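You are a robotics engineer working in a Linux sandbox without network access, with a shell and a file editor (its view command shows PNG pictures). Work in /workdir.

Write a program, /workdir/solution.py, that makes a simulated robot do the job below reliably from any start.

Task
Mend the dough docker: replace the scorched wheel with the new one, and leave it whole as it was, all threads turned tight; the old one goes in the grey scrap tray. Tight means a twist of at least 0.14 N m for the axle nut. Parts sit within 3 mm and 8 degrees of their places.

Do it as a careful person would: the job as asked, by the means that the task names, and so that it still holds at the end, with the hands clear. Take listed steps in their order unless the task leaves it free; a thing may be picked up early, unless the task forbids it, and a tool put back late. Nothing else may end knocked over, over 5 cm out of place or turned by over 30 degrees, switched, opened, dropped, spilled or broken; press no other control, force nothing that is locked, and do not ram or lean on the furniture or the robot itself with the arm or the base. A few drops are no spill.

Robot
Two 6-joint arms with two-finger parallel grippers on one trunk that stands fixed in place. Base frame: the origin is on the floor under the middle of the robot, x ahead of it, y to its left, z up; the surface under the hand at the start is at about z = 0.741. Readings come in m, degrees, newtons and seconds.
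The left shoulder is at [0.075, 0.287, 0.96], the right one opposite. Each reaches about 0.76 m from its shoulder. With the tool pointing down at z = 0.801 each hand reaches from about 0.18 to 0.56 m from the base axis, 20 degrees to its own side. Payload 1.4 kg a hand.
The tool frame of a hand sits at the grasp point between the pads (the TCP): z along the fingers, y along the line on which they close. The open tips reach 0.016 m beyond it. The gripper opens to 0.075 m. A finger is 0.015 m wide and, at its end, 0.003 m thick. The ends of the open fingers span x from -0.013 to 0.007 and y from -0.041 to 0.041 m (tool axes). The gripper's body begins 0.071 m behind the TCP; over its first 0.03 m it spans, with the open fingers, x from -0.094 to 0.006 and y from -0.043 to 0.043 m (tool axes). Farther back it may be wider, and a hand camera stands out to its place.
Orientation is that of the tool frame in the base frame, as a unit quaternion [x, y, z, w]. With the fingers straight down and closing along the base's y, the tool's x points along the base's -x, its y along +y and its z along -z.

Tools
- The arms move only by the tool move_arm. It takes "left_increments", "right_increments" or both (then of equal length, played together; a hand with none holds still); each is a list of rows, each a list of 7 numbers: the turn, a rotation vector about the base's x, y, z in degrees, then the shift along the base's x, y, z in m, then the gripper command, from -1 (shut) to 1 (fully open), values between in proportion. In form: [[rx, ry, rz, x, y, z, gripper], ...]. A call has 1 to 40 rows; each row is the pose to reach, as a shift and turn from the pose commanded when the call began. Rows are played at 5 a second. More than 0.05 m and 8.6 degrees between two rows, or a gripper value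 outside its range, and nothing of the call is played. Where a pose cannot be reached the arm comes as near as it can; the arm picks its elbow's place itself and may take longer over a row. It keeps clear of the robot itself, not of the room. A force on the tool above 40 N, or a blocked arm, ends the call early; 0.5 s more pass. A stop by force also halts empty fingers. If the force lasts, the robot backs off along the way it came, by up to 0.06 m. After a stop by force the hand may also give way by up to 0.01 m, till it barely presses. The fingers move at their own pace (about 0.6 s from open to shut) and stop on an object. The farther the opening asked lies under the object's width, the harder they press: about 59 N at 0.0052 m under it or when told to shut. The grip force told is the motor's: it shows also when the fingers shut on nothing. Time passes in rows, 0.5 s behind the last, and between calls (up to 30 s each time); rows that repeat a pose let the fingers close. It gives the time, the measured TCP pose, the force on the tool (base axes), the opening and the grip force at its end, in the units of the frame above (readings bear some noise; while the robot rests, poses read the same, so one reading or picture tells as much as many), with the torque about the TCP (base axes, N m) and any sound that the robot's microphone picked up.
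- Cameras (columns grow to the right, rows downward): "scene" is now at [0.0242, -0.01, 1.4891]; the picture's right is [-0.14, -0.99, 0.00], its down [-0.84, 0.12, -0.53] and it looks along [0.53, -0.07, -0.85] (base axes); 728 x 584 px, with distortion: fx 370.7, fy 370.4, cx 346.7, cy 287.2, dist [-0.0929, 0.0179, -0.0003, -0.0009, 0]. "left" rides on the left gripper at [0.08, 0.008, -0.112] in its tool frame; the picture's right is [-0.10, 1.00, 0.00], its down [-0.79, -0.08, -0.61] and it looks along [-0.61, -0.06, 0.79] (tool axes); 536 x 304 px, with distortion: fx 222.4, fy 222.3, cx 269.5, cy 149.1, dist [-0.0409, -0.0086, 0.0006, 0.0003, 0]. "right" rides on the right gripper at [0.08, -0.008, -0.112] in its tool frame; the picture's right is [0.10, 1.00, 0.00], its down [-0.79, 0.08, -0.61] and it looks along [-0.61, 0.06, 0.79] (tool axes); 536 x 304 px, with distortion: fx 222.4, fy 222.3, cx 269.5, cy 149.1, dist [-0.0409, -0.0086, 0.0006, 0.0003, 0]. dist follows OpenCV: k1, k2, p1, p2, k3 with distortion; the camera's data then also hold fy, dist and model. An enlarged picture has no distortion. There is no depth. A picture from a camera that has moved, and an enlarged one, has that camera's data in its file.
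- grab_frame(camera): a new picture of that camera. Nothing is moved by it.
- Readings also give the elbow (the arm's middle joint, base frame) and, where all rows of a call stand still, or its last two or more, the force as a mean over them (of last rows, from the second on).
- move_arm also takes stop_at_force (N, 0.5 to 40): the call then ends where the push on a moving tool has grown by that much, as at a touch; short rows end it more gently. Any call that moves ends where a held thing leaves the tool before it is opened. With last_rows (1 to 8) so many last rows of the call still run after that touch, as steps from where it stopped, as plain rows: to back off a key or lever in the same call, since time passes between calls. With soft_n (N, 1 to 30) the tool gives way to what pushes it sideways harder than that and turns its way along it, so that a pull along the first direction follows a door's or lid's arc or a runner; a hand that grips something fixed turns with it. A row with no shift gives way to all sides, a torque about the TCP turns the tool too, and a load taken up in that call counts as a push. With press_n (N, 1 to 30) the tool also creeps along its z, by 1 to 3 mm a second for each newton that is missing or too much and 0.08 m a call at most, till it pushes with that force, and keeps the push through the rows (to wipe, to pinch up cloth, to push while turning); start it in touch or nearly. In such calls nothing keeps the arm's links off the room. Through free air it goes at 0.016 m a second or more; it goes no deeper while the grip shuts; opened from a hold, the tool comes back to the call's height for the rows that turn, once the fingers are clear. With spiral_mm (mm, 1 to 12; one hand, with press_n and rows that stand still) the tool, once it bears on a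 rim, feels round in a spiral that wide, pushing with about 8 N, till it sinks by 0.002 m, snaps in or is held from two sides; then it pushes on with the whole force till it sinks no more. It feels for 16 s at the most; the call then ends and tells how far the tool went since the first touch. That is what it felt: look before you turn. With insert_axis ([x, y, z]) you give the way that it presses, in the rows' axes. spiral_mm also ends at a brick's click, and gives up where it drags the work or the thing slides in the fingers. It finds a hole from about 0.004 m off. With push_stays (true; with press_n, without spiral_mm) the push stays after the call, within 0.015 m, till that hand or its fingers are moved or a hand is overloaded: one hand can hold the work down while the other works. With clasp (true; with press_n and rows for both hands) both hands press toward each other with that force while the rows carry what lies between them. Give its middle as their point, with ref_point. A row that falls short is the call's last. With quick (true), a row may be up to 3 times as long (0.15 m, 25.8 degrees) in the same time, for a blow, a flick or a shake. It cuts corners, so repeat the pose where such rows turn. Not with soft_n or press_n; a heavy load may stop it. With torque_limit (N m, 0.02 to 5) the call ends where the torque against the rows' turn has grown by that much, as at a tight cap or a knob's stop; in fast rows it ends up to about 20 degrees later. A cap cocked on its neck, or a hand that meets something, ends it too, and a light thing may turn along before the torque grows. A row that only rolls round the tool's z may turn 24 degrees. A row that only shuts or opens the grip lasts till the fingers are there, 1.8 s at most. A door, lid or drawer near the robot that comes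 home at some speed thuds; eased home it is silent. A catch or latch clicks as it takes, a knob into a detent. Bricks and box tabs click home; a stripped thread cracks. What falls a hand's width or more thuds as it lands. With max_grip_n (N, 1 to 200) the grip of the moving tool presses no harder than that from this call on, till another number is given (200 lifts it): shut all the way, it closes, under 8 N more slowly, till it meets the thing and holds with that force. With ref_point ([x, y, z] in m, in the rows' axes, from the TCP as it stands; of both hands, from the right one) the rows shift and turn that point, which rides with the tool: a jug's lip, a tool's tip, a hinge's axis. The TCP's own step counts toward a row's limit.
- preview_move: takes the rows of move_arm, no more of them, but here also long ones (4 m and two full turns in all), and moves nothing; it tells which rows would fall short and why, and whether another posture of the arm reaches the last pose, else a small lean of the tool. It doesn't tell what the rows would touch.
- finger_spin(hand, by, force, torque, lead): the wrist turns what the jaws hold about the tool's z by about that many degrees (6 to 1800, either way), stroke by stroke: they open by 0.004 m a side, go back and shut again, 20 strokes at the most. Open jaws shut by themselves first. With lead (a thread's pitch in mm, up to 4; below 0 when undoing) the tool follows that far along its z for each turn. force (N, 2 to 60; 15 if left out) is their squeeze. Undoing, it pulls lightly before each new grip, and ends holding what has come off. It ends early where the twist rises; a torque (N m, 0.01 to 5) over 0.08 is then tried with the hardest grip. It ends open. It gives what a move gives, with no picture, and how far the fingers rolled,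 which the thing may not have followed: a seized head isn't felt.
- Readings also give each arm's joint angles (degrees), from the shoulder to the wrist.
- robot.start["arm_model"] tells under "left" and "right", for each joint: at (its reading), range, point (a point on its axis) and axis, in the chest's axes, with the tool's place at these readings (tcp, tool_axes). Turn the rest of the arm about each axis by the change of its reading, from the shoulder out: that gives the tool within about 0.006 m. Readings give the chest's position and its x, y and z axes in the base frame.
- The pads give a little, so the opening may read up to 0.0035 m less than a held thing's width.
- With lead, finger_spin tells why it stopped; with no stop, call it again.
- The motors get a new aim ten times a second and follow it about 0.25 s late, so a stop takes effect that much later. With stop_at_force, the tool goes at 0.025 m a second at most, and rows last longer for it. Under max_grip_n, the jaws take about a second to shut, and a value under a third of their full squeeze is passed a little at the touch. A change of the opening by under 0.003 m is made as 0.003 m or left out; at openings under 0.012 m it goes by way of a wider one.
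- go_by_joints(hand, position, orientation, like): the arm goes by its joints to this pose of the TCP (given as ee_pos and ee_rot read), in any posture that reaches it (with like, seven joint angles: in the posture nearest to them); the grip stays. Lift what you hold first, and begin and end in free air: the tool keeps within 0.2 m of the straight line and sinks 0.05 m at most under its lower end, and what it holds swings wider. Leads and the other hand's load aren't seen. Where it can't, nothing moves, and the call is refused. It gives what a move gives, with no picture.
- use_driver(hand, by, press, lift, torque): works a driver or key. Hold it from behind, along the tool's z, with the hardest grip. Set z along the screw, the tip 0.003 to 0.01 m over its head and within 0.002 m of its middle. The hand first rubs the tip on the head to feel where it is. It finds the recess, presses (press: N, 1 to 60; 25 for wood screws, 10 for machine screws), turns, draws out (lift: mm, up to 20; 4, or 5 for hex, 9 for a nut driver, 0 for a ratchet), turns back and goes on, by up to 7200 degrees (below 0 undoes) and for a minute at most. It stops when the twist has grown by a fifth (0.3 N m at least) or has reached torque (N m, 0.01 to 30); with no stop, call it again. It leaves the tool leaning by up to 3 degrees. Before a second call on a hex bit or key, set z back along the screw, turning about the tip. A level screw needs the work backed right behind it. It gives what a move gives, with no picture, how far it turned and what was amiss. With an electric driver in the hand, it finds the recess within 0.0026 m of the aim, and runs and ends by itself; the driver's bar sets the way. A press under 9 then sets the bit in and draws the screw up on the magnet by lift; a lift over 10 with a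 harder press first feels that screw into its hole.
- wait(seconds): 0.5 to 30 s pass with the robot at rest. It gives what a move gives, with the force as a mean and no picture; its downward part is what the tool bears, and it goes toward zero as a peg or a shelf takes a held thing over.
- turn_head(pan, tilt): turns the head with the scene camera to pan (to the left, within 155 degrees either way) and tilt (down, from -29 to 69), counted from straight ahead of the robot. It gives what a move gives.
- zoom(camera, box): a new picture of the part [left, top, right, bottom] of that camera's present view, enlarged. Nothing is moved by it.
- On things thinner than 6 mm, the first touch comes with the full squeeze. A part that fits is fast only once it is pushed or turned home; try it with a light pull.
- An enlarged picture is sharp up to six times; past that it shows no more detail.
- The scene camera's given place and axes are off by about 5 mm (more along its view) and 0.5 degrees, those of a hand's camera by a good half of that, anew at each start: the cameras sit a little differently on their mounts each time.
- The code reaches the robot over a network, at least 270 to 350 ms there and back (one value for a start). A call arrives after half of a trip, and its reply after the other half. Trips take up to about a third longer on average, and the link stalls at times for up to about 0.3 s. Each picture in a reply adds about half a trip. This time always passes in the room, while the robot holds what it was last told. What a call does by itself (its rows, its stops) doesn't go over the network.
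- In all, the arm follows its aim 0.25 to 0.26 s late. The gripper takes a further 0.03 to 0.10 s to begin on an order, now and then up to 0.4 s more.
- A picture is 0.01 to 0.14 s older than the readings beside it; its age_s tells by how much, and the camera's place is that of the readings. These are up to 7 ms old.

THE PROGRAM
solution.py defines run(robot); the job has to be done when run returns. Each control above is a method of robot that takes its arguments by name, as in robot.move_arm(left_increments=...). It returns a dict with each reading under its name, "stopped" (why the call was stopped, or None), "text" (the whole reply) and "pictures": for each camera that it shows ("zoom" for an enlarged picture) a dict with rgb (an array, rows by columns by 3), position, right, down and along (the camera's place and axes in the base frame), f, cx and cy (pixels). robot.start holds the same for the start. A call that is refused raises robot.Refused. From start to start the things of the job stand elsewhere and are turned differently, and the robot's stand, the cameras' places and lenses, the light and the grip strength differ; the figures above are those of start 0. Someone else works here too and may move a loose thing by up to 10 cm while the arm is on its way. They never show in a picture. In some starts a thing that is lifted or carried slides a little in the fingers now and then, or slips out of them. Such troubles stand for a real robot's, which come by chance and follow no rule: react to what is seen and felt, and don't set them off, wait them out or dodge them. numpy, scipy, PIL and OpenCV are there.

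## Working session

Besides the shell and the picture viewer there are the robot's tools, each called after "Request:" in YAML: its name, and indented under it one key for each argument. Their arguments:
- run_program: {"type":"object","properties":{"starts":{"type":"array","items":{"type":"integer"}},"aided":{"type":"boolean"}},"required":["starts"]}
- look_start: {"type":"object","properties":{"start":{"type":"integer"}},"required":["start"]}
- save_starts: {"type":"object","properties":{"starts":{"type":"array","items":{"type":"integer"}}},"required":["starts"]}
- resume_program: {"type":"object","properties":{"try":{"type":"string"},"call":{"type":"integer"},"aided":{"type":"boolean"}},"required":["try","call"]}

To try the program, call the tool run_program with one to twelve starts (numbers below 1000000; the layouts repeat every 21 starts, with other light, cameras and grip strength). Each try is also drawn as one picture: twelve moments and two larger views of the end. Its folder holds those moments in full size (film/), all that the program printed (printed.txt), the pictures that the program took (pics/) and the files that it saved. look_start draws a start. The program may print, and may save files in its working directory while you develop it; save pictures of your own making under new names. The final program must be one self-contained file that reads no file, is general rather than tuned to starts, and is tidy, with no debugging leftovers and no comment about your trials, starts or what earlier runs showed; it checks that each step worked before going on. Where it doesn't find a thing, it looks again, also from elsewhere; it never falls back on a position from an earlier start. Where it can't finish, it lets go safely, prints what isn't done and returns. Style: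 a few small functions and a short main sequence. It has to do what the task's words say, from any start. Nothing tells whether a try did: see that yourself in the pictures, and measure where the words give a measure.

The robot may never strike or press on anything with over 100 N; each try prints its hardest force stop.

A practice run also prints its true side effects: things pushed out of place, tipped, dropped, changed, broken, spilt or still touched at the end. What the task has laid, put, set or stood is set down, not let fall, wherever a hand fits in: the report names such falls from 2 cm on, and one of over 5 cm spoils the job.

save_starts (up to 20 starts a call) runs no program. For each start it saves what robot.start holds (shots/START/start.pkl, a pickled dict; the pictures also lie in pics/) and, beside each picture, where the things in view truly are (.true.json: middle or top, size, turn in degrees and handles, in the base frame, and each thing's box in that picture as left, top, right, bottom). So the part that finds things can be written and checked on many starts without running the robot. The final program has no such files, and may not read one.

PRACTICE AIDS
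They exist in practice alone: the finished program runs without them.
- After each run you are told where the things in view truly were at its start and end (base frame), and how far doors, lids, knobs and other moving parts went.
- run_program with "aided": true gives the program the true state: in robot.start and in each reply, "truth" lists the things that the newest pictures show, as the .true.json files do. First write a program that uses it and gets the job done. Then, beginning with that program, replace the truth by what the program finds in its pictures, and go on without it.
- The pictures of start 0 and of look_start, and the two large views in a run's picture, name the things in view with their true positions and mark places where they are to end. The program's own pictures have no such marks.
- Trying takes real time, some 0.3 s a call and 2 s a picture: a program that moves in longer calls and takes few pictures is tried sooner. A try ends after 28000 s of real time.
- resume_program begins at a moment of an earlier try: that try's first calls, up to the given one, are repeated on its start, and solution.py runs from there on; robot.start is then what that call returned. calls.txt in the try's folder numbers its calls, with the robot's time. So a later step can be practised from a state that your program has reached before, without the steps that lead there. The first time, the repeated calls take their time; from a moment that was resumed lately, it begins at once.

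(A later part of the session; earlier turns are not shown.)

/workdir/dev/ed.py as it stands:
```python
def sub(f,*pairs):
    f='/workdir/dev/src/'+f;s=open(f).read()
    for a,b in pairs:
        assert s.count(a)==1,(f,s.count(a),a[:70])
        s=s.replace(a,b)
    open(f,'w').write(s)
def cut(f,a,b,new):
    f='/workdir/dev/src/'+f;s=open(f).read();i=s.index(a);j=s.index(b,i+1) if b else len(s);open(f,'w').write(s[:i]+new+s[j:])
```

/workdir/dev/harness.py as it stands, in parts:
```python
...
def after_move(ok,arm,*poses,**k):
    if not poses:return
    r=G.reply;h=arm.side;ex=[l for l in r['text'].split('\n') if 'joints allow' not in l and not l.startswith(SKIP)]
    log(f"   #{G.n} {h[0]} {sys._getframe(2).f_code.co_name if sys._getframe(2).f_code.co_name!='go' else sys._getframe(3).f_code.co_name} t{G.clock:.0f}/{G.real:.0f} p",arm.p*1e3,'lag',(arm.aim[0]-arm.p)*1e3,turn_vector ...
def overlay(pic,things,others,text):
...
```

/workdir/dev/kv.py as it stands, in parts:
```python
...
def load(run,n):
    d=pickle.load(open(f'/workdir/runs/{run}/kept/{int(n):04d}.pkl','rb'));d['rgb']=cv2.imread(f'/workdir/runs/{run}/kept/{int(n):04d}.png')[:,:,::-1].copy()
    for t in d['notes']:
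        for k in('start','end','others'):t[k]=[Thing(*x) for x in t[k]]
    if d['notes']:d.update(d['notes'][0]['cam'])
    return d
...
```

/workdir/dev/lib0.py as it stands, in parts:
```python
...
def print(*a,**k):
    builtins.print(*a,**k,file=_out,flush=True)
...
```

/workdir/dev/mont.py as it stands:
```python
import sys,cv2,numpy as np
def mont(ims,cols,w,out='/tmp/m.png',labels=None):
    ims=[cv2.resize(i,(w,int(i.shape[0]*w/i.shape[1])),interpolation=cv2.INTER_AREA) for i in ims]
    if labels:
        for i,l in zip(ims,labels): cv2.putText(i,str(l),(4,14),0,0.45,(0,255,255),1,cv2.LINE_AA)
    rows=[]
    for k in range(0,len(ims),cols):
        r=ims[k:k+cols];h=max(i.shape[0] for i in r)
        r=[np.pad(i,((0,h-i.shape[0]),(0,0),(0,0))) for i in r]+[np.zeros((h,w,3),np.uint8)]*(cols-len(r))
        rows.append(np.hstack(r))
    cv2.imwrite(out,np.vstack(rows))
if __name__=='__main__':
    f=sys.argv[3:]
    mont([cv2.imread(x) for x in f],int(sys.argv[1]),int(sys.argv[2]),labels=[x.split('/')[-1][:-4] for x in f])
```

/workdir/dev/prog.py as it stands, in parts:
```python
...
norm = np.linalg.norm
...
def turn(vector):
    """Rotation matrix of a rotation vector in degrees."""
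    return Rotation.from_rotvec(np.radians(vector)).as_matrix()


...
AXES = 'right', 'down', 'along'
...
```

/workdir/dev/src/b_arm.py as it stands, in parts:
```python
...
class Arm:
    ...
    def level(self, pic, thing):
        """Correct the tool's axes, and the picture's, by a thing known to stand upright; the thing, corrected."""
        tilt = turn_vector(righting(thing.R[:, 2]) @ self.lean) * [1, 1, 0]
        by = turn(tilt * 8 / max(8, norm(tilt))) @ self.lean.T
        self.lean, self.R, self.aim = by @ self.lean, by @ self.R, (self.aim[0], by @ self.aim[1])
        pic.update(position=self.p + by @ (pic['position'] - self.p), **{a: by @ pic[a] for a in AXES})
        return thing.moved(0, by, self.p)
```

```bash
cd /workdir/runs; cat > /workdir/dev/sh.sh <<'E'
#!/bin/sh
# usage: sh.sh RUN from to   (call numbers)
awk -v a=$2 -v b=$3 '{ if (match($0,/^ +[#*][0-9]+/)) { n=substr($0,RSTART,RLENGTH); gsub(/[^0-9]/,"",n); n=n+0 } if (n>=a && n<=b) print }' /workdir/runs/$1/out.txt | sed -E 's/ t[0-9]+\/[0-9]+//; s/\[ +/[/g; s/ +/ /g; s/(lag \[[^]]*\]) \[[^]]*\]/\1/' | cut -c1-${4:-260}
E
chmod +x /workdir/dev/sh.sh; for s in 14 17 19; do echo "-- $s"; sed -n '/^== 13/,$p' 021_start$s/out.txt | grep -B22 -A22 -m1 PRINT | grep -vE "grip_nut|shut| open " | sed -E 's/ t[0-9]+\/[0-9]+//; s/\[ +/[/g; s/ +/ /g; s/(lag \[[^]]*\]) \[[^]]*\]/\1/' | cut -c1-200; done
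```

```text
-- 14
 TRUE axle nut 0.525 0.089 0.896 y-81 t0
 #639 l spin_nut p [528.6 89.2 908.1] lag [-1.1 1.2 0.5] h-69 F [-6.8 1.6 0.1] Mz 0.10 w 30.4 
 TRUE axle nut 0.526 0.089 0.896 y-172 t0
 #643 l spin_nut p [527.2 89.6 907.3] lag [0.3 0.8 1.3] h-69 F [-5.1 1.3 -0.6] Mz 0.11 w 30.4 
 TRUE axle nut 0.525 0.089 0.896 y98 t0
 #647 l spin_nut p [527.3 89.3 908.1] lag [0.0 0.0 0.0] h-61 F [0.9 -1.1 1.8] Mz -0.12 w 30.4 stopped in row 12 (left hand): the torque grew by the amount asked; the commanded pose is now the measured
 TRUE axle nut 0.525 0.089 0.896 y15 t0
 #649 l spin_nut p [524.1 89.1 904.4] lag [0.2 -1.7 5.2] h-23 F [-2.8 1.8 -0.7] Mz -0.07 w 48.6 
 *650 see_axle wheel score 0.48 fit 0.48 p [530.9 84.3 878.3] tilt [0.1 -0.4] yaw -149
 lean [0.9 0.3 -0.0] p [531.0 84.1 878.1]
 *650 lift_over nut score 0.72 fit 0.49 p [529.7 81.8 895.3] tilt [-0.0 1.3] yaw -131
 lift None
PRINT Trying again: the nut is not to be seen on the axle.
 #651 l travel p [526.5 88.1 932.7] lag [-0.7 -1.6 5.2] h-23 F [0.2 -0.6 -0.2] Mz -0.01 w 48.6 
 *652 see_axle wheel score 0.33 fit 0.42 p [534.8 83.0 875.3] tilt [0.8 -0.9] yaw -149
 lean [0.1 -0.5 0.0] p [535.5 82.1 874.4]
 lift None
 #653 l rise p [526.4 88.0 937.7] lag [-0.6 -1.5 5.0] h-22 F [0.8 0.1 0.0] Mz 0.00 w 48.6 
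 #654 l step_aside p [270.7 481.1 1000.2] lag [-0.7 -1.1 -0.2] h41 F [-0.3 -0.8 -0.3] Mz -0.05 w 48.6 
 *657 find_part nut score 0.40 fit 0.22 p [664.2 112.7 741.7] tilt [0.0 0.0] yaw 49
 *658 find_part nut score 0.36 fit 0.31 p [767.4 66.5 738.6] tilt [-0.0 0.0] yaw 57
 *659 find_part nut score 0.37 fit 0.33 p [701.0 32.5 740.1] tilt [0.0 -0.0] yaw 34
 *660 find_part nut score 0.22 fit 0.27 p [808.1 101.4 738.0] tilt [-0.0 0.0] yaw 58
 #661 l travel p [508.9 95.5 954.6] lag [-0.7 -0.9 3.1] h-22 F [-3.4 1.6 -1.0] Mz -0.01 w 48.6 
 *662 find_part nut score 0.45 fit 0.58 p [753.3 1.6 738.6] tilt [0.0 0.0] yaw 44
 looks axle nut True face [137.5 123.0 105.0] rel -0.35 -0.41 -0.45
 way way_to_take nut None
 way way_to_take nut None
PRINT Trying again: the axle nut cannot be reached.
 way way_to_take nut None
 way way_to_take nut None
PRINT Trying again: the axle nut cannot be reached.
 way way_to_take nut None
 way way_to_take nut None
PRINT Trying again: the axle nut cannot be reached.
-- 17
 lean [-1.5 -1.1 0.0] p [543.7 231.0 884.5]
 *671 lift_over nut score 0.74 fit 0.66 p [543.7 230.9 903.3] tilt [0.2 0.4] yaw 177
 lift 0.5
 #674 l spin_nut p [541.0 232.6 917.1] lag [0.0 0.0 0.0] h31 F [1.5 0.4 -0.6] Mz -0.08 w 30.4 stopped in row 3 (left hand): the torque grew by the amount asked; the commanded pose is now the measured 
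 #676 l spin_nut p [537.9 229.6 913.1] lag [0.1 2.2 2.1] h-9 F [5.6 -1.2 0.1] Mz -0.01 w 48.4 
 *677 see_axle wheel score 0.46 fit 0.58 p [547.1 230.0 883.1] tilt [-0.6 0.1] yaw 158
 lean [-1.4 -0.5 0.0] p [546.9 230.0 882.0]
 *677 lift_over nut score 0.65 fit 0.59 p [546.9 229.8 902.2] tilt [0.9 0.4] yaw 178
 lift 1.09
 #680 l spin_nut p [542.9 232.8 915.0] lag [0.0 0.0 0.0] h27 F [-3.4 0.7 -2.1] Mz -0.21 w 30.4 stopped in row 3 (left hand): the torque grew by the amount asked; the commanded pose is now the measured
 TRUE axle nut 0.539 0.231 0.906 y101 t0
 #682 l spin_nut p [541.4 230.5 911.6] lag [-0.1 0.3 2.5] h-10 F [3.0 0.7 0.6] Mz 0.04 w 48.4 
 *683 see_axle wheel score 0.39 fit 0.43 p [556.1 228.4 877.4] tilt [-0.7 -0.2] yaw 159
 lean [-1.6 0.1 0.0] p [556.0 228.3 875.3]
 *683 lift_over nut score 0.54 fit 0.42 p [556.0 228.3 899.1] tilt [1.2 0.3] yaw 175
 lift None
PRINT Trying again: the nut is not to be seen on the axle.
 #684 l travel p [551.0 229.4 940.7] lag [-0.6 -0.3 -2.0] h-10 F [-3.2 -0.1 0.1] Mz 0.03 w 48.4 
 *685 see_axle wheel score 0.27 fit 0.31 p [561.1 225.9 879.5] tilt [0.8 -0.3] yaw -174
 *686 see_axle wheel score 0.29 fit 0.26 p [559.7 227.0 881.8] tilt [-0.3 0.4] yaw 159
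 *687 see_axle wheel score 0.30 fit 0.32 p [564.4 226.7 870.8] tilt [0.4 -1.0] yaw 159
PRINT Trying again: the axle was not seen.
 #688 l travel p [555.0 228.8 947.9] lag [-0.9 -0.9 -2.7] h-10 F [-4.6 0.5 -0.8] Mz 0.01 w 48.4 
 *689 see_axle wheel score 0.30 fit 0.34 p [557.8 226.8 877.6] tilt [-0.6 0.2] yaw 158
 *690 see_axle wheel score 0.29 fit 0.33 p [560.0 226.6 875.0] tilt [-1.7 0.6] yaw 160
 *691 see_axle wheel score 0.27 fit 0.32 p [561.0 226.5 876.2] tilt [-0.2 1.1] yaw 159
PRINT Trying again: the axle was not seen.
 #692 l travel p [555.6 228.8 943.2] lag [-1.2 -1.3 -4.8] h-10 F [-0.8 0.3 0.2] Mz 0.09 w 48.4 
 *693 see_axle wheel score 0.31 fit 0.35 p [560.9 225.4 876.5] tilt [-1.4 0.8] yaw -174
 *694 see_axle wheel score 0.27 fit 0.32 p [565.2 223.3 871.5] tilt [-1.0 0.0] yaw -175
 *695 see_axle wheel score 0.29 fit 0.32 p [567.2 224.7 868.5] tilt [0.7 0.0] yaw 160
PRINT Trying again: the axle was not seen.
 #696 l travel p [559.3 225.9 936.1] lag [0.3 -1.7 -1.2] h-10 F [-1.0 -0.2 1.2] Mz -0.04 w 48.4 
 *697 see_axle wheel score 0.30 fit 0.30 p [565.1 223.6 870.1] tilt [0.3 -1.1] yaw 159
 *698 see_axle wheel score 0.28 fit 0.39 p [568.2 223.6 866.4] tilt [-1.3 0.3] yaw 159
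 *699 see_axle wheel score 0.27 fit 0.35 p [570.3 222.4 863.2] tilt [-0.5 -1.6] yaw -173
PRINT Not done: the axle was not seen.
 #700 l rise p [559.6 226.1 946.4] lag [0.0 -1.9 0.4] h-10 F [-4.7 0.3 -1.6] Mz 0.03 w 48.4 
 #701 l step_aside p [272.0 479.6 1001.1] lag [-2.0 0.4 -1.1] h46 F [-1.4 -1.8 -1.7] Mz 0.03 w 48.4 
-- 19
 TRUE axle nut 0.442 0.250 0.907 y82 t0
 #674 l spin_nut p [449.4 247.1 920.5] lag [0.3 0.9 1.2] h-55 F [-0.2 -2.2 -0.3] Mz 0.11 w 30.3 
 TRUE axle nut 0.442 0.250 0.907 y-8 t0
 #678 l spin_nut p [450.3 245.7 920.2] lag [-0.6 2.3 1.5] h-55 F [-2.7 -1.6 0.3] Mz 0.11 w 30.3 
 TRUE axle nut 0.442 0.250 0.907 y-98 t0
 #682 l spin_nut p [449.3 246.9 920.6] lag [0.4 1.1 1.1] h-55 F [-4.0 -1.6 1.0] Mz 0.12 w 30.3 
 TRUE axle nut 0.442 0.250 0.906 y172 t0
 #684 l spin_nut p [446.8 243.3 920.2] lag [0.7 1.0 2.5] h-8 F [0.6 -0.3 0.6] Mz -0.05 w 48.5 
 *685 see_axle wheel score 0.32 fit 0.44 p [461.4 241.8 887.7] tilt [-1.0 0.2] yaw -114
 lean [-2.1 4.6 0.0] p [460.4 242.1 886.7]
 *685 lift_over nut score 0.56 fit 0.38 p [460.1 241.0 903.8] tilt [-0.5 -0.7] yaw -79
 lift None
PRINT Trying again: the nut is not to be seen on the axle.
 #686 l travel p [454.5 242.0 944.0] lag [0.2 0.9 3.8] h-8 F [-0.9 0.4 -1.9] Mz 0.02 w 48.5 
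 *687 see_axle wheel score 0.22 fit 0.28 p [461.8 249.0 891.4] tilt [-0.3 -0.3] yaw -112
 *688 see_axle wheel score 0.18 fit 0.23 p [478.4 239.9 881.8] tilt [0.6 0.2] yaw -110
 *689 see_axle wheel score 0.22 fit 0.32 p [482.7 237.8 871.6] tilt [3.1 -0.1] yaw -115
PRINT Trying again: the axle was not seen.
 #690 l travel p [471.0 239.4 942.0] lag [1.7 1.3 0.9] h-8 F [-2.5 0.5 -1.1] Mz -0.01 w 48.5 
 *691 see_axle wheel score 0.15 fit 0.25 p [482.1 237.9 873.7] tilt [0.3 3.7] yaw -90
 *692 see_axle wheel score 0.21 fit 0.29 p [481.9 237.8 870.3] tilt [2.0 -1.2] yaw -115
 *693 see_axle wheel score 0.26 fit 0.33 p [481.1 238.3 873.0] tilt [0.1 0.2] yaw -115
PRINT Trying again: the axle was not seen.
 #694 l travel p [476.4 237.5 934.2] lag [-0.1 1.1 -2.8] h-8 F [3.0 -1.3 1.3] Mz 0.06 w 48.5 
 *695 see_axle wheel score 0.21 fit 0.24 p [483.3 237.9 867.1] tilt [0.8 0.2] yaw -98
 *696 see_axle wheel score 0.24 fit 0.29 p [481.6 238.2 874.5] tilt [-1.6 0.3] yaw -115
 *697 see_axle wheel score 0.25 fit 0.34 p [480.2 238.6 875.5] tilt [0.5 0.5] yaw -115
PRINT Trying again: the axle was not seen.
 #698 l travel p [475.9 236.9 933.7] lag [0.1 2.1 1.9] h-8 F [-0.5 0.2 1.1] Mz 0.02 w 48.5 
 *699 see_axle wheel score 0.20 fit 0.26 p [480.9 238.5 875.4] tilt [0.2 0.7] yaw -100
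 *700 see_axle wheel score 0.23 fit 0.30 p [481.1 238.4 874.9] tilt [-0.6 0.2] yaw -115
 *701 see_axle wheel score 0.24 fit 0.32 p [480.3 238.5 875.6] tilt [0.3 0.4] yaw -115
PRINT Not done: the axle was not seen.
 #702 l rise p [475.6 237.5 950.0] lag [0.4 1.5 5.9] h-8 F [-0.3 0.0 -0.6] Mz 0.04 w 48.5 
 #703 l step_aside p [268.0 477.0 997.4] lag [2.0 3.0 2.6] h43 F [-1.3 -1.2 -1.4] Mz 0.01 w 48.5 
```

```bash
cd /workdir/dev; python3 - <<'E'
from kv import *
for run,ns in (('021_start14',(518,650,652)),('021_start17',(671,677,683)),('021_start19',(685,))):
    for n in ns:
        try:p=load(run,n)
        except Exception as e: continue
        print(run,n,[round(norm(p[a]),4) for a in AXES],np.round(np.linalg.svd(p['notes'][0]['end'][0].R)[1],4).tolist())
E
./sh.sh 021_start5 560 600 | grep -v " lower "
```

```text
021_start14 518 [np.float64(1.0), np.float64(1.0001), np.float64(1.0001)] [1.0, 1.0, 1.0]
021_start14 650 [np.float64(1.0073), np.float64(1.0101), np.float64(1.0167)] [1.0219, 1.009, 1.0029]
021_start14 652 [np.float64(1.0147), np.float64(1.0201), np.float64(1.0337)] [1.0444, 1.0181, 1.0058]
021_start17 671 [np.float64(1.0091), np.float64(1.0193), np.float64(1.0133)] [1.0207, 1.012, 1.0089]
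021_start17 677 [np.float64(1.0183), np.float64(1.0391), np.float64(1.0266)] [1.0418, 1.0242, 1.0178]
021_start17 683 [np.float64(1.0371), np.float64(1.0799), np.float64(1.0537)] [1.0853, 1.0491, 1.036]
021_start19 685 [np.float64(1.0763), np.float64(1.0436), np.float64(1.0754)] [1.0817, 1.0757, 1.0367]
 *560 see_axle spacer score 0.29 fit 0.46 p [537.7 143.6 872.6] tilt [0.8 -0.8] yaw -129
 *560 see_axle spacer score 0.53 fit 0.63 p [536.6 143.7 873.8] tilt [0.4 -0.8] yaw -126
 lean [1.9 -0.7 -0.0] p [537.1 142.8 874.1]
 *560 lift_over wheel score 0.61 fit 0.74 p [537.1 142.8 885.7] tilt [-0.4 0.1] yaw -123
 lift -0.2
== 13 put_nut_on () call 560 t864 real 2633s cpu 78s
 way way_to_take nut ('left', '[441.4 159.1 748.3]', 'swing 3', 30, '[25.0 30.0]')
 #562 l rise p [529.9 146.0 946.3] lag [-1.0 -1.4 7.0] h-18 F [-1.2 0.0 -1.4] Mz -0.01 w 67.9 
 #563 l travel p [437.1 161.0 949.0] lag [-1.2 -0.2 4.3] h-17 F [3.5 -0.9 1.4] Mz -0.05 w 47.9 
 #564 l travel p [437.4 160.2 799.5] lag [-1.5 0.6 0.7] h-17 F [-0.9 0.4 1.8] Mz -0.01 w 47.9 
 *565 see_loose nut score 0.79 fit 0.74 p [440.4 157.6 748.1] tilt [0.1 0.2] yaw 24
 looks axle nut True face [65.5 57.0 47.0] rel -0.76 -0.81 -0.89
 lean [2.1 -0.7 0.0] p [440.4 157.8 748.4]
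 #566 l settle p [436.4 158.8 766.3] lag [-1.4 0.7 -0.1] h-17 F [0.6 -0.3 1.1] Mz 0.03 w 47.9 
 #568 l shut p [434.8 159.9 761.1] lag [-1.2 0.2 1.1] h-17 F [0.5 -0.1 0.9] Mz -0.03 w 30.4 
 #569 l rise p [431.9 160.4 781.0] lag [1.7 -0.3 7.4] h-17 F [0.9 0.7 -0.6] Mz -0.03 w 30.4 
 #570 l rise p [433.3 160.0 946.2] lag [0.3 0.1 7.1] h-17 F [-3.0 0.7 -1.9] Mz 0.02 w 30.4 
 #571 l travel p [530.3 144.2 949.8] lag [0.6 0.6 3.5] h-18 F [-5.3 0.7 -1.6] Mz 0.03 w 30.4 
 #572 l travel p [530.5 144.2 942.2] lag [0.4 0.6 0.9] h-18 F [-0.1 -0.1 1.2] Mz 0.03 w 30.4 
 *573 see_held nut score 0.69 fit 0.62 p [533.7 143.5 930.7] tilt [-0.1 -0.2] yaw 59
 *574 see_axle wheel score 0.55 fit 0.64 p [536.7 144.3 885.6] tilt [-0.1 -0.0] yaw -123
 lean [2.1 -0.6 -0.0] p [536.5 144.2 886.2]
 #575 l settle p [532.8 145.7 939.4] lag [1.0 -0.1 3.7] h-18 F [-3.9 0.8 -1.8] Mz 0.01 w 30.4 
 #576 l settle p [533.4 144.9 941.4] lag [-0.6 0.4 1.7] h-18 F [4.1 -0.6 0.4] Mz 0.01 w 30.4 
 *577 see_held nut score 0.70 fit 0.66 p [534.6 144.6 930.9] tilt [-1.8 0.9] yaw 95
 *578 see_axle wheel score 0.55 fit 0.56 p [535.0 145.0 886.8] tilt [0.1 0.0] yaw -123
 lean [2.1 -0.7 -0.0] p [535.0 145.0 888.0]
 *579 see_held nut score 0.46 fit 0.65 p [525.4 147.7 935.7] tilt [-0.3 -1.1] yaw 98
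 *580 see_axle wheel score 0.52 fit 0.45 p [531.8 146.8 888.6] tilt [-0.0 -0.1] yaw -122
 lean [2.0 -0.7 -0.0] p [531.7 146.7 891.0]
 #582 l settle p [536.9 146.0 939.4] lag [-0.7 -0.6 1.7] h-18 F [2.5 0.0 0.3] Mz 0.03 w 30.4 
 #583 l settle p [533.5 145.0 935.6] lag [-0.5 -0.5 5.5] h-18 F [6.3 -1.6 1.0] Mz -0.05 w 30.4 
 *584 see_held nut score 0.07 fit 0.00 p [516.5 152.5 934.7] tilt [0.3 -0.1] yaw 114
 *585 see_axle wheel score 0.51 fit 0.43 p [537.9 142.3 882.3] tilt [-0.2 0.8] yaw -121
 lean [2.9 -0.4 0.0] p [536.8 143.2 887.2]
 #587 l settle p [540.3 141.8 928.7] lag [-1.7 -0.9 8.4] h-18 F [5.3 -3.0 0.2] Mz 0.01 w 30.4 
 #588 l settle p [539.5 141.1 930.2] lag [-2.4 -0.3 6.9] h-19 F [1.6 -0.8 -0.5] Mz 0.05 w 30.4 
 *589 see_held nut score 0.00 fit 0.00 p [503.6 144.6 935.3] tilt [-0.1 0.1] yaw 97
 *590 see_axle wheel score 0.51 fit 0.49 p [529.5 145.9 884.8] tilt [0.4 1.8] yaw -119
 lean [5.0 -0.9 -0.0] p [528.6 147.5 894.4]
 #592 l settle p [539.2 143.3 930.5] lag [-9.2 4.2 3.4] h-20 F [6.3 -0.9 1.2] Mz 0.00 w 30.4 
 #593 l settle p [525.3 147.3 930.3] lag [-3.9 3.0 3.6] h-19 F [-2.7 2.0 1.4] Mz 0.01 w 30.4 
 #597 l slide_on p [533.6 147.7 924.0] lag [-3.1 -0.2 -2.1] h-20 F [1.0 -0.4 1.9] Mz 0.02 w 30.4 
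 #599 l open p [531.1 147.4 919.7] lag [-3.6 -1.5 -1.8] h-20 F [0.4 0.3 -0.1] Mz 0.01 w 47.6 
 TRUE axle nut 0.535 0.144 0.910 y58 t0
 #600 l spin_nut p [523.4 150.4 915.1] lag [-0.2 -1.0 9.1] h-20 F [-3.3 1.4 -1.4] Mz -0.08 w 47.6 
```

```bash
cd /workdir/dev; python3 - <<'E'
from ed import *
sub('b_arm.py',("""        by = turn(tilt * 8 / max(8, norm(tilt))) @ self.lean.T
        self.lean, self.R, self.aim = by @ self.lean, by @ self.R, (self.aim[0], by @ self.aim[1])
""","""        lean = turn(tilt * 8 / max(8, norm(tilt)))
        by = lean @ self.lean.T
        self.lean, self.R, self.aim = lean, by @ self.R, (self.aim[0], by @ self.aim[1])
"""))
E
echo 5; ./sh.sh 021_start5 270 311 | grep -v " lower "; echo 6; ./sh.sh 021_start6 249 275 400| grep -v "find_part"
```

```text
5
 *270 see_held wheel score 0.65 fit 0.77 p [535.2 143.8 932.0] tilt [0.7 -0.2] yaw 84
== 7 scrap () call 270 t512 real 1921s cpu 49s
 way way_into_tray wheel ('left', '[444.6 -170.6 749.2]', 'swing 18', 30, '[15.2 -11.6]')
 #272 l travel p [418.1 -120.4 951.7] lag [-0.5 -2.1 0.3] h-33 F [-4.9 6.3 -2.6] Mz 0.03 w 52.2 
 #273 l travel p [439.2 -162.5 810.1] lag [-1.6 -4.0 0.7] h-33 F [0.6 -2.9 -0.7] Mz 0.01 w 52.2 
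 *274 see_tray tray score 0.79 fit 0.57 p [450.0 -182.1 744.2] tilt [-0.1 0.1] yaw -121
 way way_into_tray wheel ('left', '[447.4 -163.1 749.5]', 'swing 18', 30, '[14.9 -12.9]')
 #276 l travel p [437.8 -159.6 803.7] lag [2.5 0.5 7.4] h-33 F [0.9 -0.6 -0.7] Mz -0.04 w 52.2 
 *277 see_tray tray score 0.85 fit 0.53 p [447.9 -178.5 744.8] tilt [-0.1 0.2] yaw -120
 way way_into_tray wheel ('left', '[447.9 -178.5 749.5]', 'swing 12', 30, '[10.3 -8.5]')
 #279 l travel p [443.3 -174.5 811.3] lag [-1.9 0.9 -0.2] h-39 F [-5.5 5.0 0.0] Mz 0.06 w 52.2 
 *280 see_tray tray score 0.86 fit 0.55 p [451.5 -183.6 743.7] tilt [0.6 -0.2] yaw -122
 way way_into_tray wheel ('left', '[449.3 -164.5 749.5]', 'swing 18', 30, '[15.4 -12.6]')
 #282 l travel p [438.8 -160.8 801.6] lag [3.4 0.3 9.5] h-33 F [6.0 -6.9 -1.3] Mz -0.05 w 52.2 
 *283 see_tray tray score 0.84 fit 0.56 p [448.5 -178.2 744.8] tilt [-0.2 0.2] yaw -121
 way way_into_tray wheel ('left', '[448.5 -178.2 749.5]', 'swing 12', 30, '[10.3 -8.0]')
 #285 l travel p [443.1 -176.9 814.3] lag [-1.1 3.5 -3.2] h-39 F [-4.6 6.4 0.0] Mz 0.00 w 52.2 
 *286 see_tray tray score 0.85 fit 0.56 p [452.0 -183.4 743.8] tilt [0.6 -0.1] yaw -122
PRINT Trying again: the scorched wheel is not in the tray.
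 way way_into_tray wheel ('left', '[449.8 -164.3 749.5]', 'swing 18', 30, '[15.4 -13.0]')
 #288 l travel p [439.5 -159.6 801.1] lag [3.2 -0.7 10.0] h-33 F [4.5 -6.1 -1.6] Mz -0.03 w 52.2 
 *289 see_tray tray score 0.83 fit 0.54 p [443.1 -173.7 746.2] tilt [-0.0 -0.2] yaw -122
 way way_into_tray wheel ('left', '[432.9 -167.3 749.5]', 'swing 18', 30, '[14.8 -13.7]')
 #291 l travel p [426.3 -161.3 804.0] lag [-0.3 -1.9 7.1] h-33 F [2.7 -3.0 -1.1] Mz -0.01 w 52.2 
 *292 see_tray tray score 0.76 fit 0.51 p [437.5 -173.9 745.3] tilt [0.1 -0.2] yaw -122
 way way_into_tray wheel ('left', '[435.3 -154.9 749.5]', 'swing 18', 30, '[15.4 -13.7]')
 #294 l travel p [424.6 -152.5 803.5] lag [3.7 1.7 7.6] h-33 F [-0.6 1.9 -0.1] Mz -0.03 w 52.2 
 *295 see_tray tray score 0.71 fit 0.63 p [447.0 -175.9 745.9] tilt [0.3 -0.0] yaw -122
 way way_into_tray wheel ('left', '[436.8 -169.6 749.5]', 'swing 18', 30, '[14.9 -12.8]')
 #297 l travel p [431.7 -166.5 815.3] lag [-1.8 1.1 -4.2] h-33 F [2.4 -4.0 0.5] Mz 0.01 w 52.2 
 *298 see_tray tray score 0.79 fit 0.50 p [452.3 -183.3 742.5] tilt [0.1 0.0] yaw -121
 way way_into_tray wheel ('left', '[449.6 -164.3 749.5]', 'swing 18', 30, '[14.9 -12.9]')
 #300 l travel p [441.1 -163.9 812.5] lag [1.5 3.6 -1.4] h-32 F [1.4 -3.3 -0.9] Mz 0.01 w 52.2 
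 *301 see_tray tray score 0.89 fit 0.57 p [452.0 -180.1 744.4] tilt [-0.1 0.1] yaw -120
 *302 see_held wheel score 0.67 fit 0.78 p [447.8 -168.2 801.3] tilt [0.1 0.1] yaw 70
 #303 l settle p [442.5 -162.4 775.8] lag [0.3 2.0 -3.0] h-32 F [-0.1 0.1 1.0] Mz -0.02 w 52.2 
 SIDE scrap tray 0.453 -0.181 0.754 y-122 t0
 #309 l open p [444.6 -162.8 764.6] lag [-1.9 7.4 -9.8] h-32 F [-0.8 1.6 0.7] Mz 0.04 w 60.2 
 TRUE scorched wheel 0.450 -0.165 0.749 y-109 t0
 #310 l rise p [441.2 -156.1 793.9] lag [1.5 0.7 6.9] h-32 F [4.0 -5.1 -0.8] Mz 0.02 w 60.2 
 *311 see_loose wheel score 0.54 fit 0.58 p [450.2 -167.3 752.5] tilt [1.7 0.3] yaw 11
 looks scorched wheel True face [132.0 83.0 59.0] rel 0.14 -0.21 -0.42
 lean [2.4 -1.7 0.0] p [451.5 -167.1 752.7]
== 8 put_on (6, 'new wheel') call 311 t554 real 1980s cpu 57s
 way way_to_take wheel None
 way way_to_take wheel ('left', '[622.5 132.8 744.9]', 'swing -18', 25, '[6.5 12.9]')
6
 *249 see_held wheel score 0.68 fit 0.81 p [494.6 126.9 937.0] tilt [1.1 -0.4] yaw 118
== 7 scrap () call 249 t478 real 1742s cpu 46s
 way way_into_tray wheel ('left', '[507.7 -191.7 759.9]', 'swing 36', 50, '[7.0 30.0]')
 #251 l travel p [487.5 -158.5 954.2] lag [-3.3 1.3 -1.1] h-12 F [-2.4 2.8 -0.2] Mz -0.02 w 51.8 
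 #252 l travel p [495.6 -187.0 818.6] lag [0.6 -2.2 -2.3] h-12 F [1.5 -1.5 -0.2] Mz -0.04 w 51.8 
 *253 see_tray tray score 0.94 fit 0.59 p [507.6 -210.2 744.1] tilt [0.4 0.2] yaw 85
 *254 see_held wheel score 0.68 fit 0.79 p [508.4 -189.5 811.7] tilt [-18.8 4.0] yaw 153
 #255 l settle p [494.2 -188.2 784.3] lag [0.0 0.0 0.0] h-12 F [-4.2 6.5 0.6] Mz -0.05 w 24.0 stopped in row 4 (left hand): the held thing left the tool; the commanded pose is now the measured one ['stopped in row 4 (left hand): the held thing left the tool; the commanded pose is now the measured one']
PRINT Trying again: the left arm was stopped on its way.
 #256 l open p [495.3 -189.1 787.1] lag [-1.1 0.9 -2.8] h-12 F [-0.1 1.2 0.6] Mz 0.02 w 74.6 
 TRUE scorched wheel 0.521 -0.192 0.753 y-89 t0
 #257 preview right hand would fall short: row 2, 3 (row 2: the arm would meet the other arm; short by 0.108 m and 15.0 degrees; no clear posture reaches the last p
 way way_into_tray wheel ('right', '[507.6 -210.2 750.6]', 'swing 0', 15, '[23.0 30.0]')
 #258 l rise p [478.7 -162.9 949.6] lag [-0.5 2.7 3.5] h-12 F [2.2 -3.1 0.3] Mz 0.02 w 74.6 
 #259 l step_aside p [273.0 477.9 1000.3] lag [-3.0 2.1 -0.3] h40 F [-2.2 -1.1 -1.9] Mz 0.01 w 74.6 
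 #262 l travel p [486.2 156.8 971.7] lag [-2.6 -1.0 -3.6] h-66 F [-5.4 1.7 -1.6] Mz 0.01 w 74.6 
 #264 l travel p [469.1 116.3 971.3] lag [-1.1 -0.0 -3.2] h24 F [-6.5 2.8 -2.3] Mz -0.06 w 74.6 
 #266 l travel p [467.6 137.4 967.3] lag [0.0 1.8 0.8] h-21 F [1.9 -0.9 -0.2] Mz 0.00 w 74.6 
PRINT Trying again: the scorched wheel was not found.
 way way_into_tray wheel ('right', '[507.6 -210.2 750.6]', 'swing 0', 15, '[23.0 30.0]')
 #269 l step_aside p [270.8 476.3 1001.7] lag [-0.8 3.7 -1.7] h40 F [2.1 2.3 0.7] Mz -0.03 w 74.6 
 #272 l travel p [483.5 157.4 971.0] lag [0.1 -1.6 -2.9] h-66 F [-6.3 1.0 -2.2] Mz 0.01 w 74.6 
 #274 l travel p [469.9 116.1 971.6] lag [-1.9 0.2 -3.5] h24 F [-5.8 2.9 -2.4] Mz -0.04 w 74.6 
```

```bash
cd /workdir/dev; sed -i "s/r\['stopped'\] or '',ex or '')/'' if ex else r['stopped'] or '',ex or '')/" harness.py; for s in 7 19 8; do echo "--$s"; grep -n -B3 "PRINT" ../runs/021_start$s/out.txt | grep -E "stopped in|out of reach|preview|PRINT|short" | sed -E 's/ t[0-9]+\/[0-9]+//; s/\[ +/[/g; s/ +/ /g; s/(lag \[[^]]*\]) \[[^]]*\]//; s/stopped in row.*\[.stopped/[stopped/' | cut -c1-420 | head -14; done
```

```text
--7
401- #302 r travel p [570.1 -90.1 954.7]  h22 F [-2.0 -0.2 -1.1] Mz 0.03 w 53.1 ["right hand out of reach, approached as far as the arm can: row 11 (row 11: the arm can't take that pose from this posture; short by 0.009 m and 1.0 degrees)"]
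402:PRINT Trying again: the right arm was stopped on its way.
442- #341 preview right hand would fall short: row 2 (row 2: the arm can't take that pose from this posture; short by 0.016 m and 14.0 degrees; another posture of the a
443- #342 preview right hand would fall short: row 2 (row 2: the arm can't take that pose from this posture; short by 0.015 m and 8.0 degrees; another posture of the ar
445:PRINT Trying again: the scrap tray is out of reach.
485- #381 preview right hand would fall short: row 2 (row 2: the arm can't take that pose from this posture; short by 0.016 m and 14.0 degrees; another posture of the a
486- #382 preview right hand would fall short: row 2 (row 2: the arm can't take that pose from this posture; short by 0.015 m and 8.0 degrees; another posture of the ar
488:PRINT Trying again: the scrap tray is out of reach.
528- #421 preview right hand would fall short: row 2 (row 2: the arm can't take that pose from this posture; short by 0.016 m and 14.0 degrees; another posture of the a
529- #422 preview right hand would fall short: row 2 (row 2: the arm can't take that pose from this posture; short by 0.015 m and 8.0 degrees; another posture of the ar
531:PRINT Trying again: the scrap tray is out of reach.
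571- #461 preview right hand would fall short: row 2 (row 2: the arm can't take that pose from this posture; short by 0.016 m and 14.0 degrees; another posture of the a
572- #462 preview right hand would fall short: row 2 (row 2: the arm can't take that pose from this posture; short by 0.015 m and 8.0 degrees; another posture of the ar
574:PRINT Not done: the scrap tray is out of reach.
--19
233- #173 l travel p [333.4 182.4 838.6]  h-23 F [-0.5 -0.8 -0.4] Mz 0.03 w 27.8 stopped in row 9 (left hand): the held thing left the tool; the commanded pose is now the measured one ['heard: thud', 'stopped in row 9 (left hand): the held thing left the tool; the commanded pose is now the measured one']
234:PRINT Trying again: the left arm was stopped on its way.
887:PRINT Trying again: the nut is not to be seen on the axle.
892:PRINT Trying again: the axle was not seen.
897:PRINT Trying again: the axle was not seen.
902:PRINT Trying again: the axle was not seen.
907:PRINT Not done: the axle was not seen.
--8
392- #297 l travel p [551.4 -51.3 822.2]  h-41 F [1.8 -1.3 -1.7] Mz -0.04 w 52.0 ['left hand out of reach, approached as far as the arm can: row 15 (row 15: the arm is stretched; short by 0.011 m and 0.0 degrees)']
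393:PRINT Trying again: the left arm was stopped on its way.
442- #339 preview right hand would fall short: row 2, 3 (row 2: the arm would meet the other arm; short by 0.106 m and 18.0 degrees; another posture of the arm reaches 
444- #340 l rise p [554.3 -38.1 814.8]  h-25 F [1.8 -0.9 -1.9] Mz -0.04 w 60.0 ['left hand out of reach, approached as far as the arm can: row 3 (row 3: the arm is stretched; short by 0.011 m and 0.0 degrees)']
445:PRINT Trying again: the left arm was stopped on its way.
468- #362 preview right hand would fall short: row 2, 3 (row 2: the arm would meet the other arm; short by 0.102 m and 17.0 degrees; another posture of the arm reaches 
470- #363 l rise p [552.9 -35.4 823.4]  h-25 F [0.7 -0.1 -1.1] Mz -0.03 w 60.0 ['left hand out of reach, approached as far as the arm can: row 2 (row 2: the arm is stretched; short by 0.01 m and 0.0 degrees)']
471:PRINT Trying again: the left arm was stopped on its way.
494- #385 preview right hand would fall short: row 2, 3 (row 2: the arm would meet the other arm; short by 0.099 m and 16.0 degrees; another posture of the arm reaches 
496- #386 l rise p [554.3 -36.3 837.8]  h-25 F [-0.1 0.2 -0.4] Mz 0.02 w 60.0 ['left hand out of reach, approached as far as the arm can: row 2 (row 2: the arm is stretched; short by 0.01 m and 0.0 degrees)']
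497:PRINT Trying again: the left arm was stopped on its way.
520- #408 preview right hand would fall short: row 2, 3 (row 2: the arm would meet the other arm; short by 0.095 m and 16.0 degrees; another posture of the arm reaches 
522- #409 l rise p [552.2 -34.9 846.2]  h-25 F [-1.0 1.4 -0.2] Mz -0.01 w 60.0 ["left hand out of reach, approached as far as the arm can: row 2 (row 2: the arm can't take that pose from this posture; short by 0.009 m and 0.0 degrees)"]
523:PRINT Trying again: the left arm was stopped on its way.
```

```bash
cd /workdir/dev; ./sh.sh 021_start7 269 463 200| grep -E "way|TRUE|see_tray|see_loose|SIDE|PRINT" | cut -c1-150 | head -70
```

```text
 way way_into_tray wheel None
 way way_into_tray wheel ('right', '[626.7 -83.3 750.7]', 'swing 0', 30, '[12.0 30.0]')
 way way_to_take wheel ('right', '[320.0 -60.0 745.0]', 'swing 0', 30, '[25.0 30.0]')
 way way_to_park wheel ('left', '[320.0 -60.0 745.0]', 'swing 0', 30, '[25.0 30.0]')
 TRUE scorched wheel 0.322 -0.055 0.745 y-112 t0
 *286 see_loose wheel score 0.63 fit 0.77 p [322.5 -64.2 748.5] tilt [-0.3 0.7] yaw 6
 way way_to_take wheel ('right', '[322.2 -63.6 748.3]', 'swing 0', 30, '[25.0 30.0]')
 *292 see_loose wheel score 0.49 fit 0.64 p [320.1 -58.9 738.7] tilt [3.7 0.2] yaw 6
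 way way_to_take wheel ('right', '[324.2 -58.7 739.2]', 'swing 0', 30, '[25.0 30.0]')
 *295 see_loose wheel score 0.53 fit 0.65 p [324.0 -59.3 739.8] tilt [0.1 -0.0] yaw 6
PRINT Trying again: the right arm was stopped on its way.
 way way_into_tray wheel None
 way way_into_tray wheel None
PRINT Trying again: the scrap tray is out of reach.
 way way_into_tray wheel None
 way way_into_tray wheel None
PRINT Trying again: the scrap tray is out of reach.
 way way_into_tray wheel None
 way way_into_tray wheel None
PRINT Trying again: the scrap tray is out of reach.
 way way_into_tray wheel None
 way way_into_tray wheel None
PRINT Not done: the scrap tray is out of reach.
```

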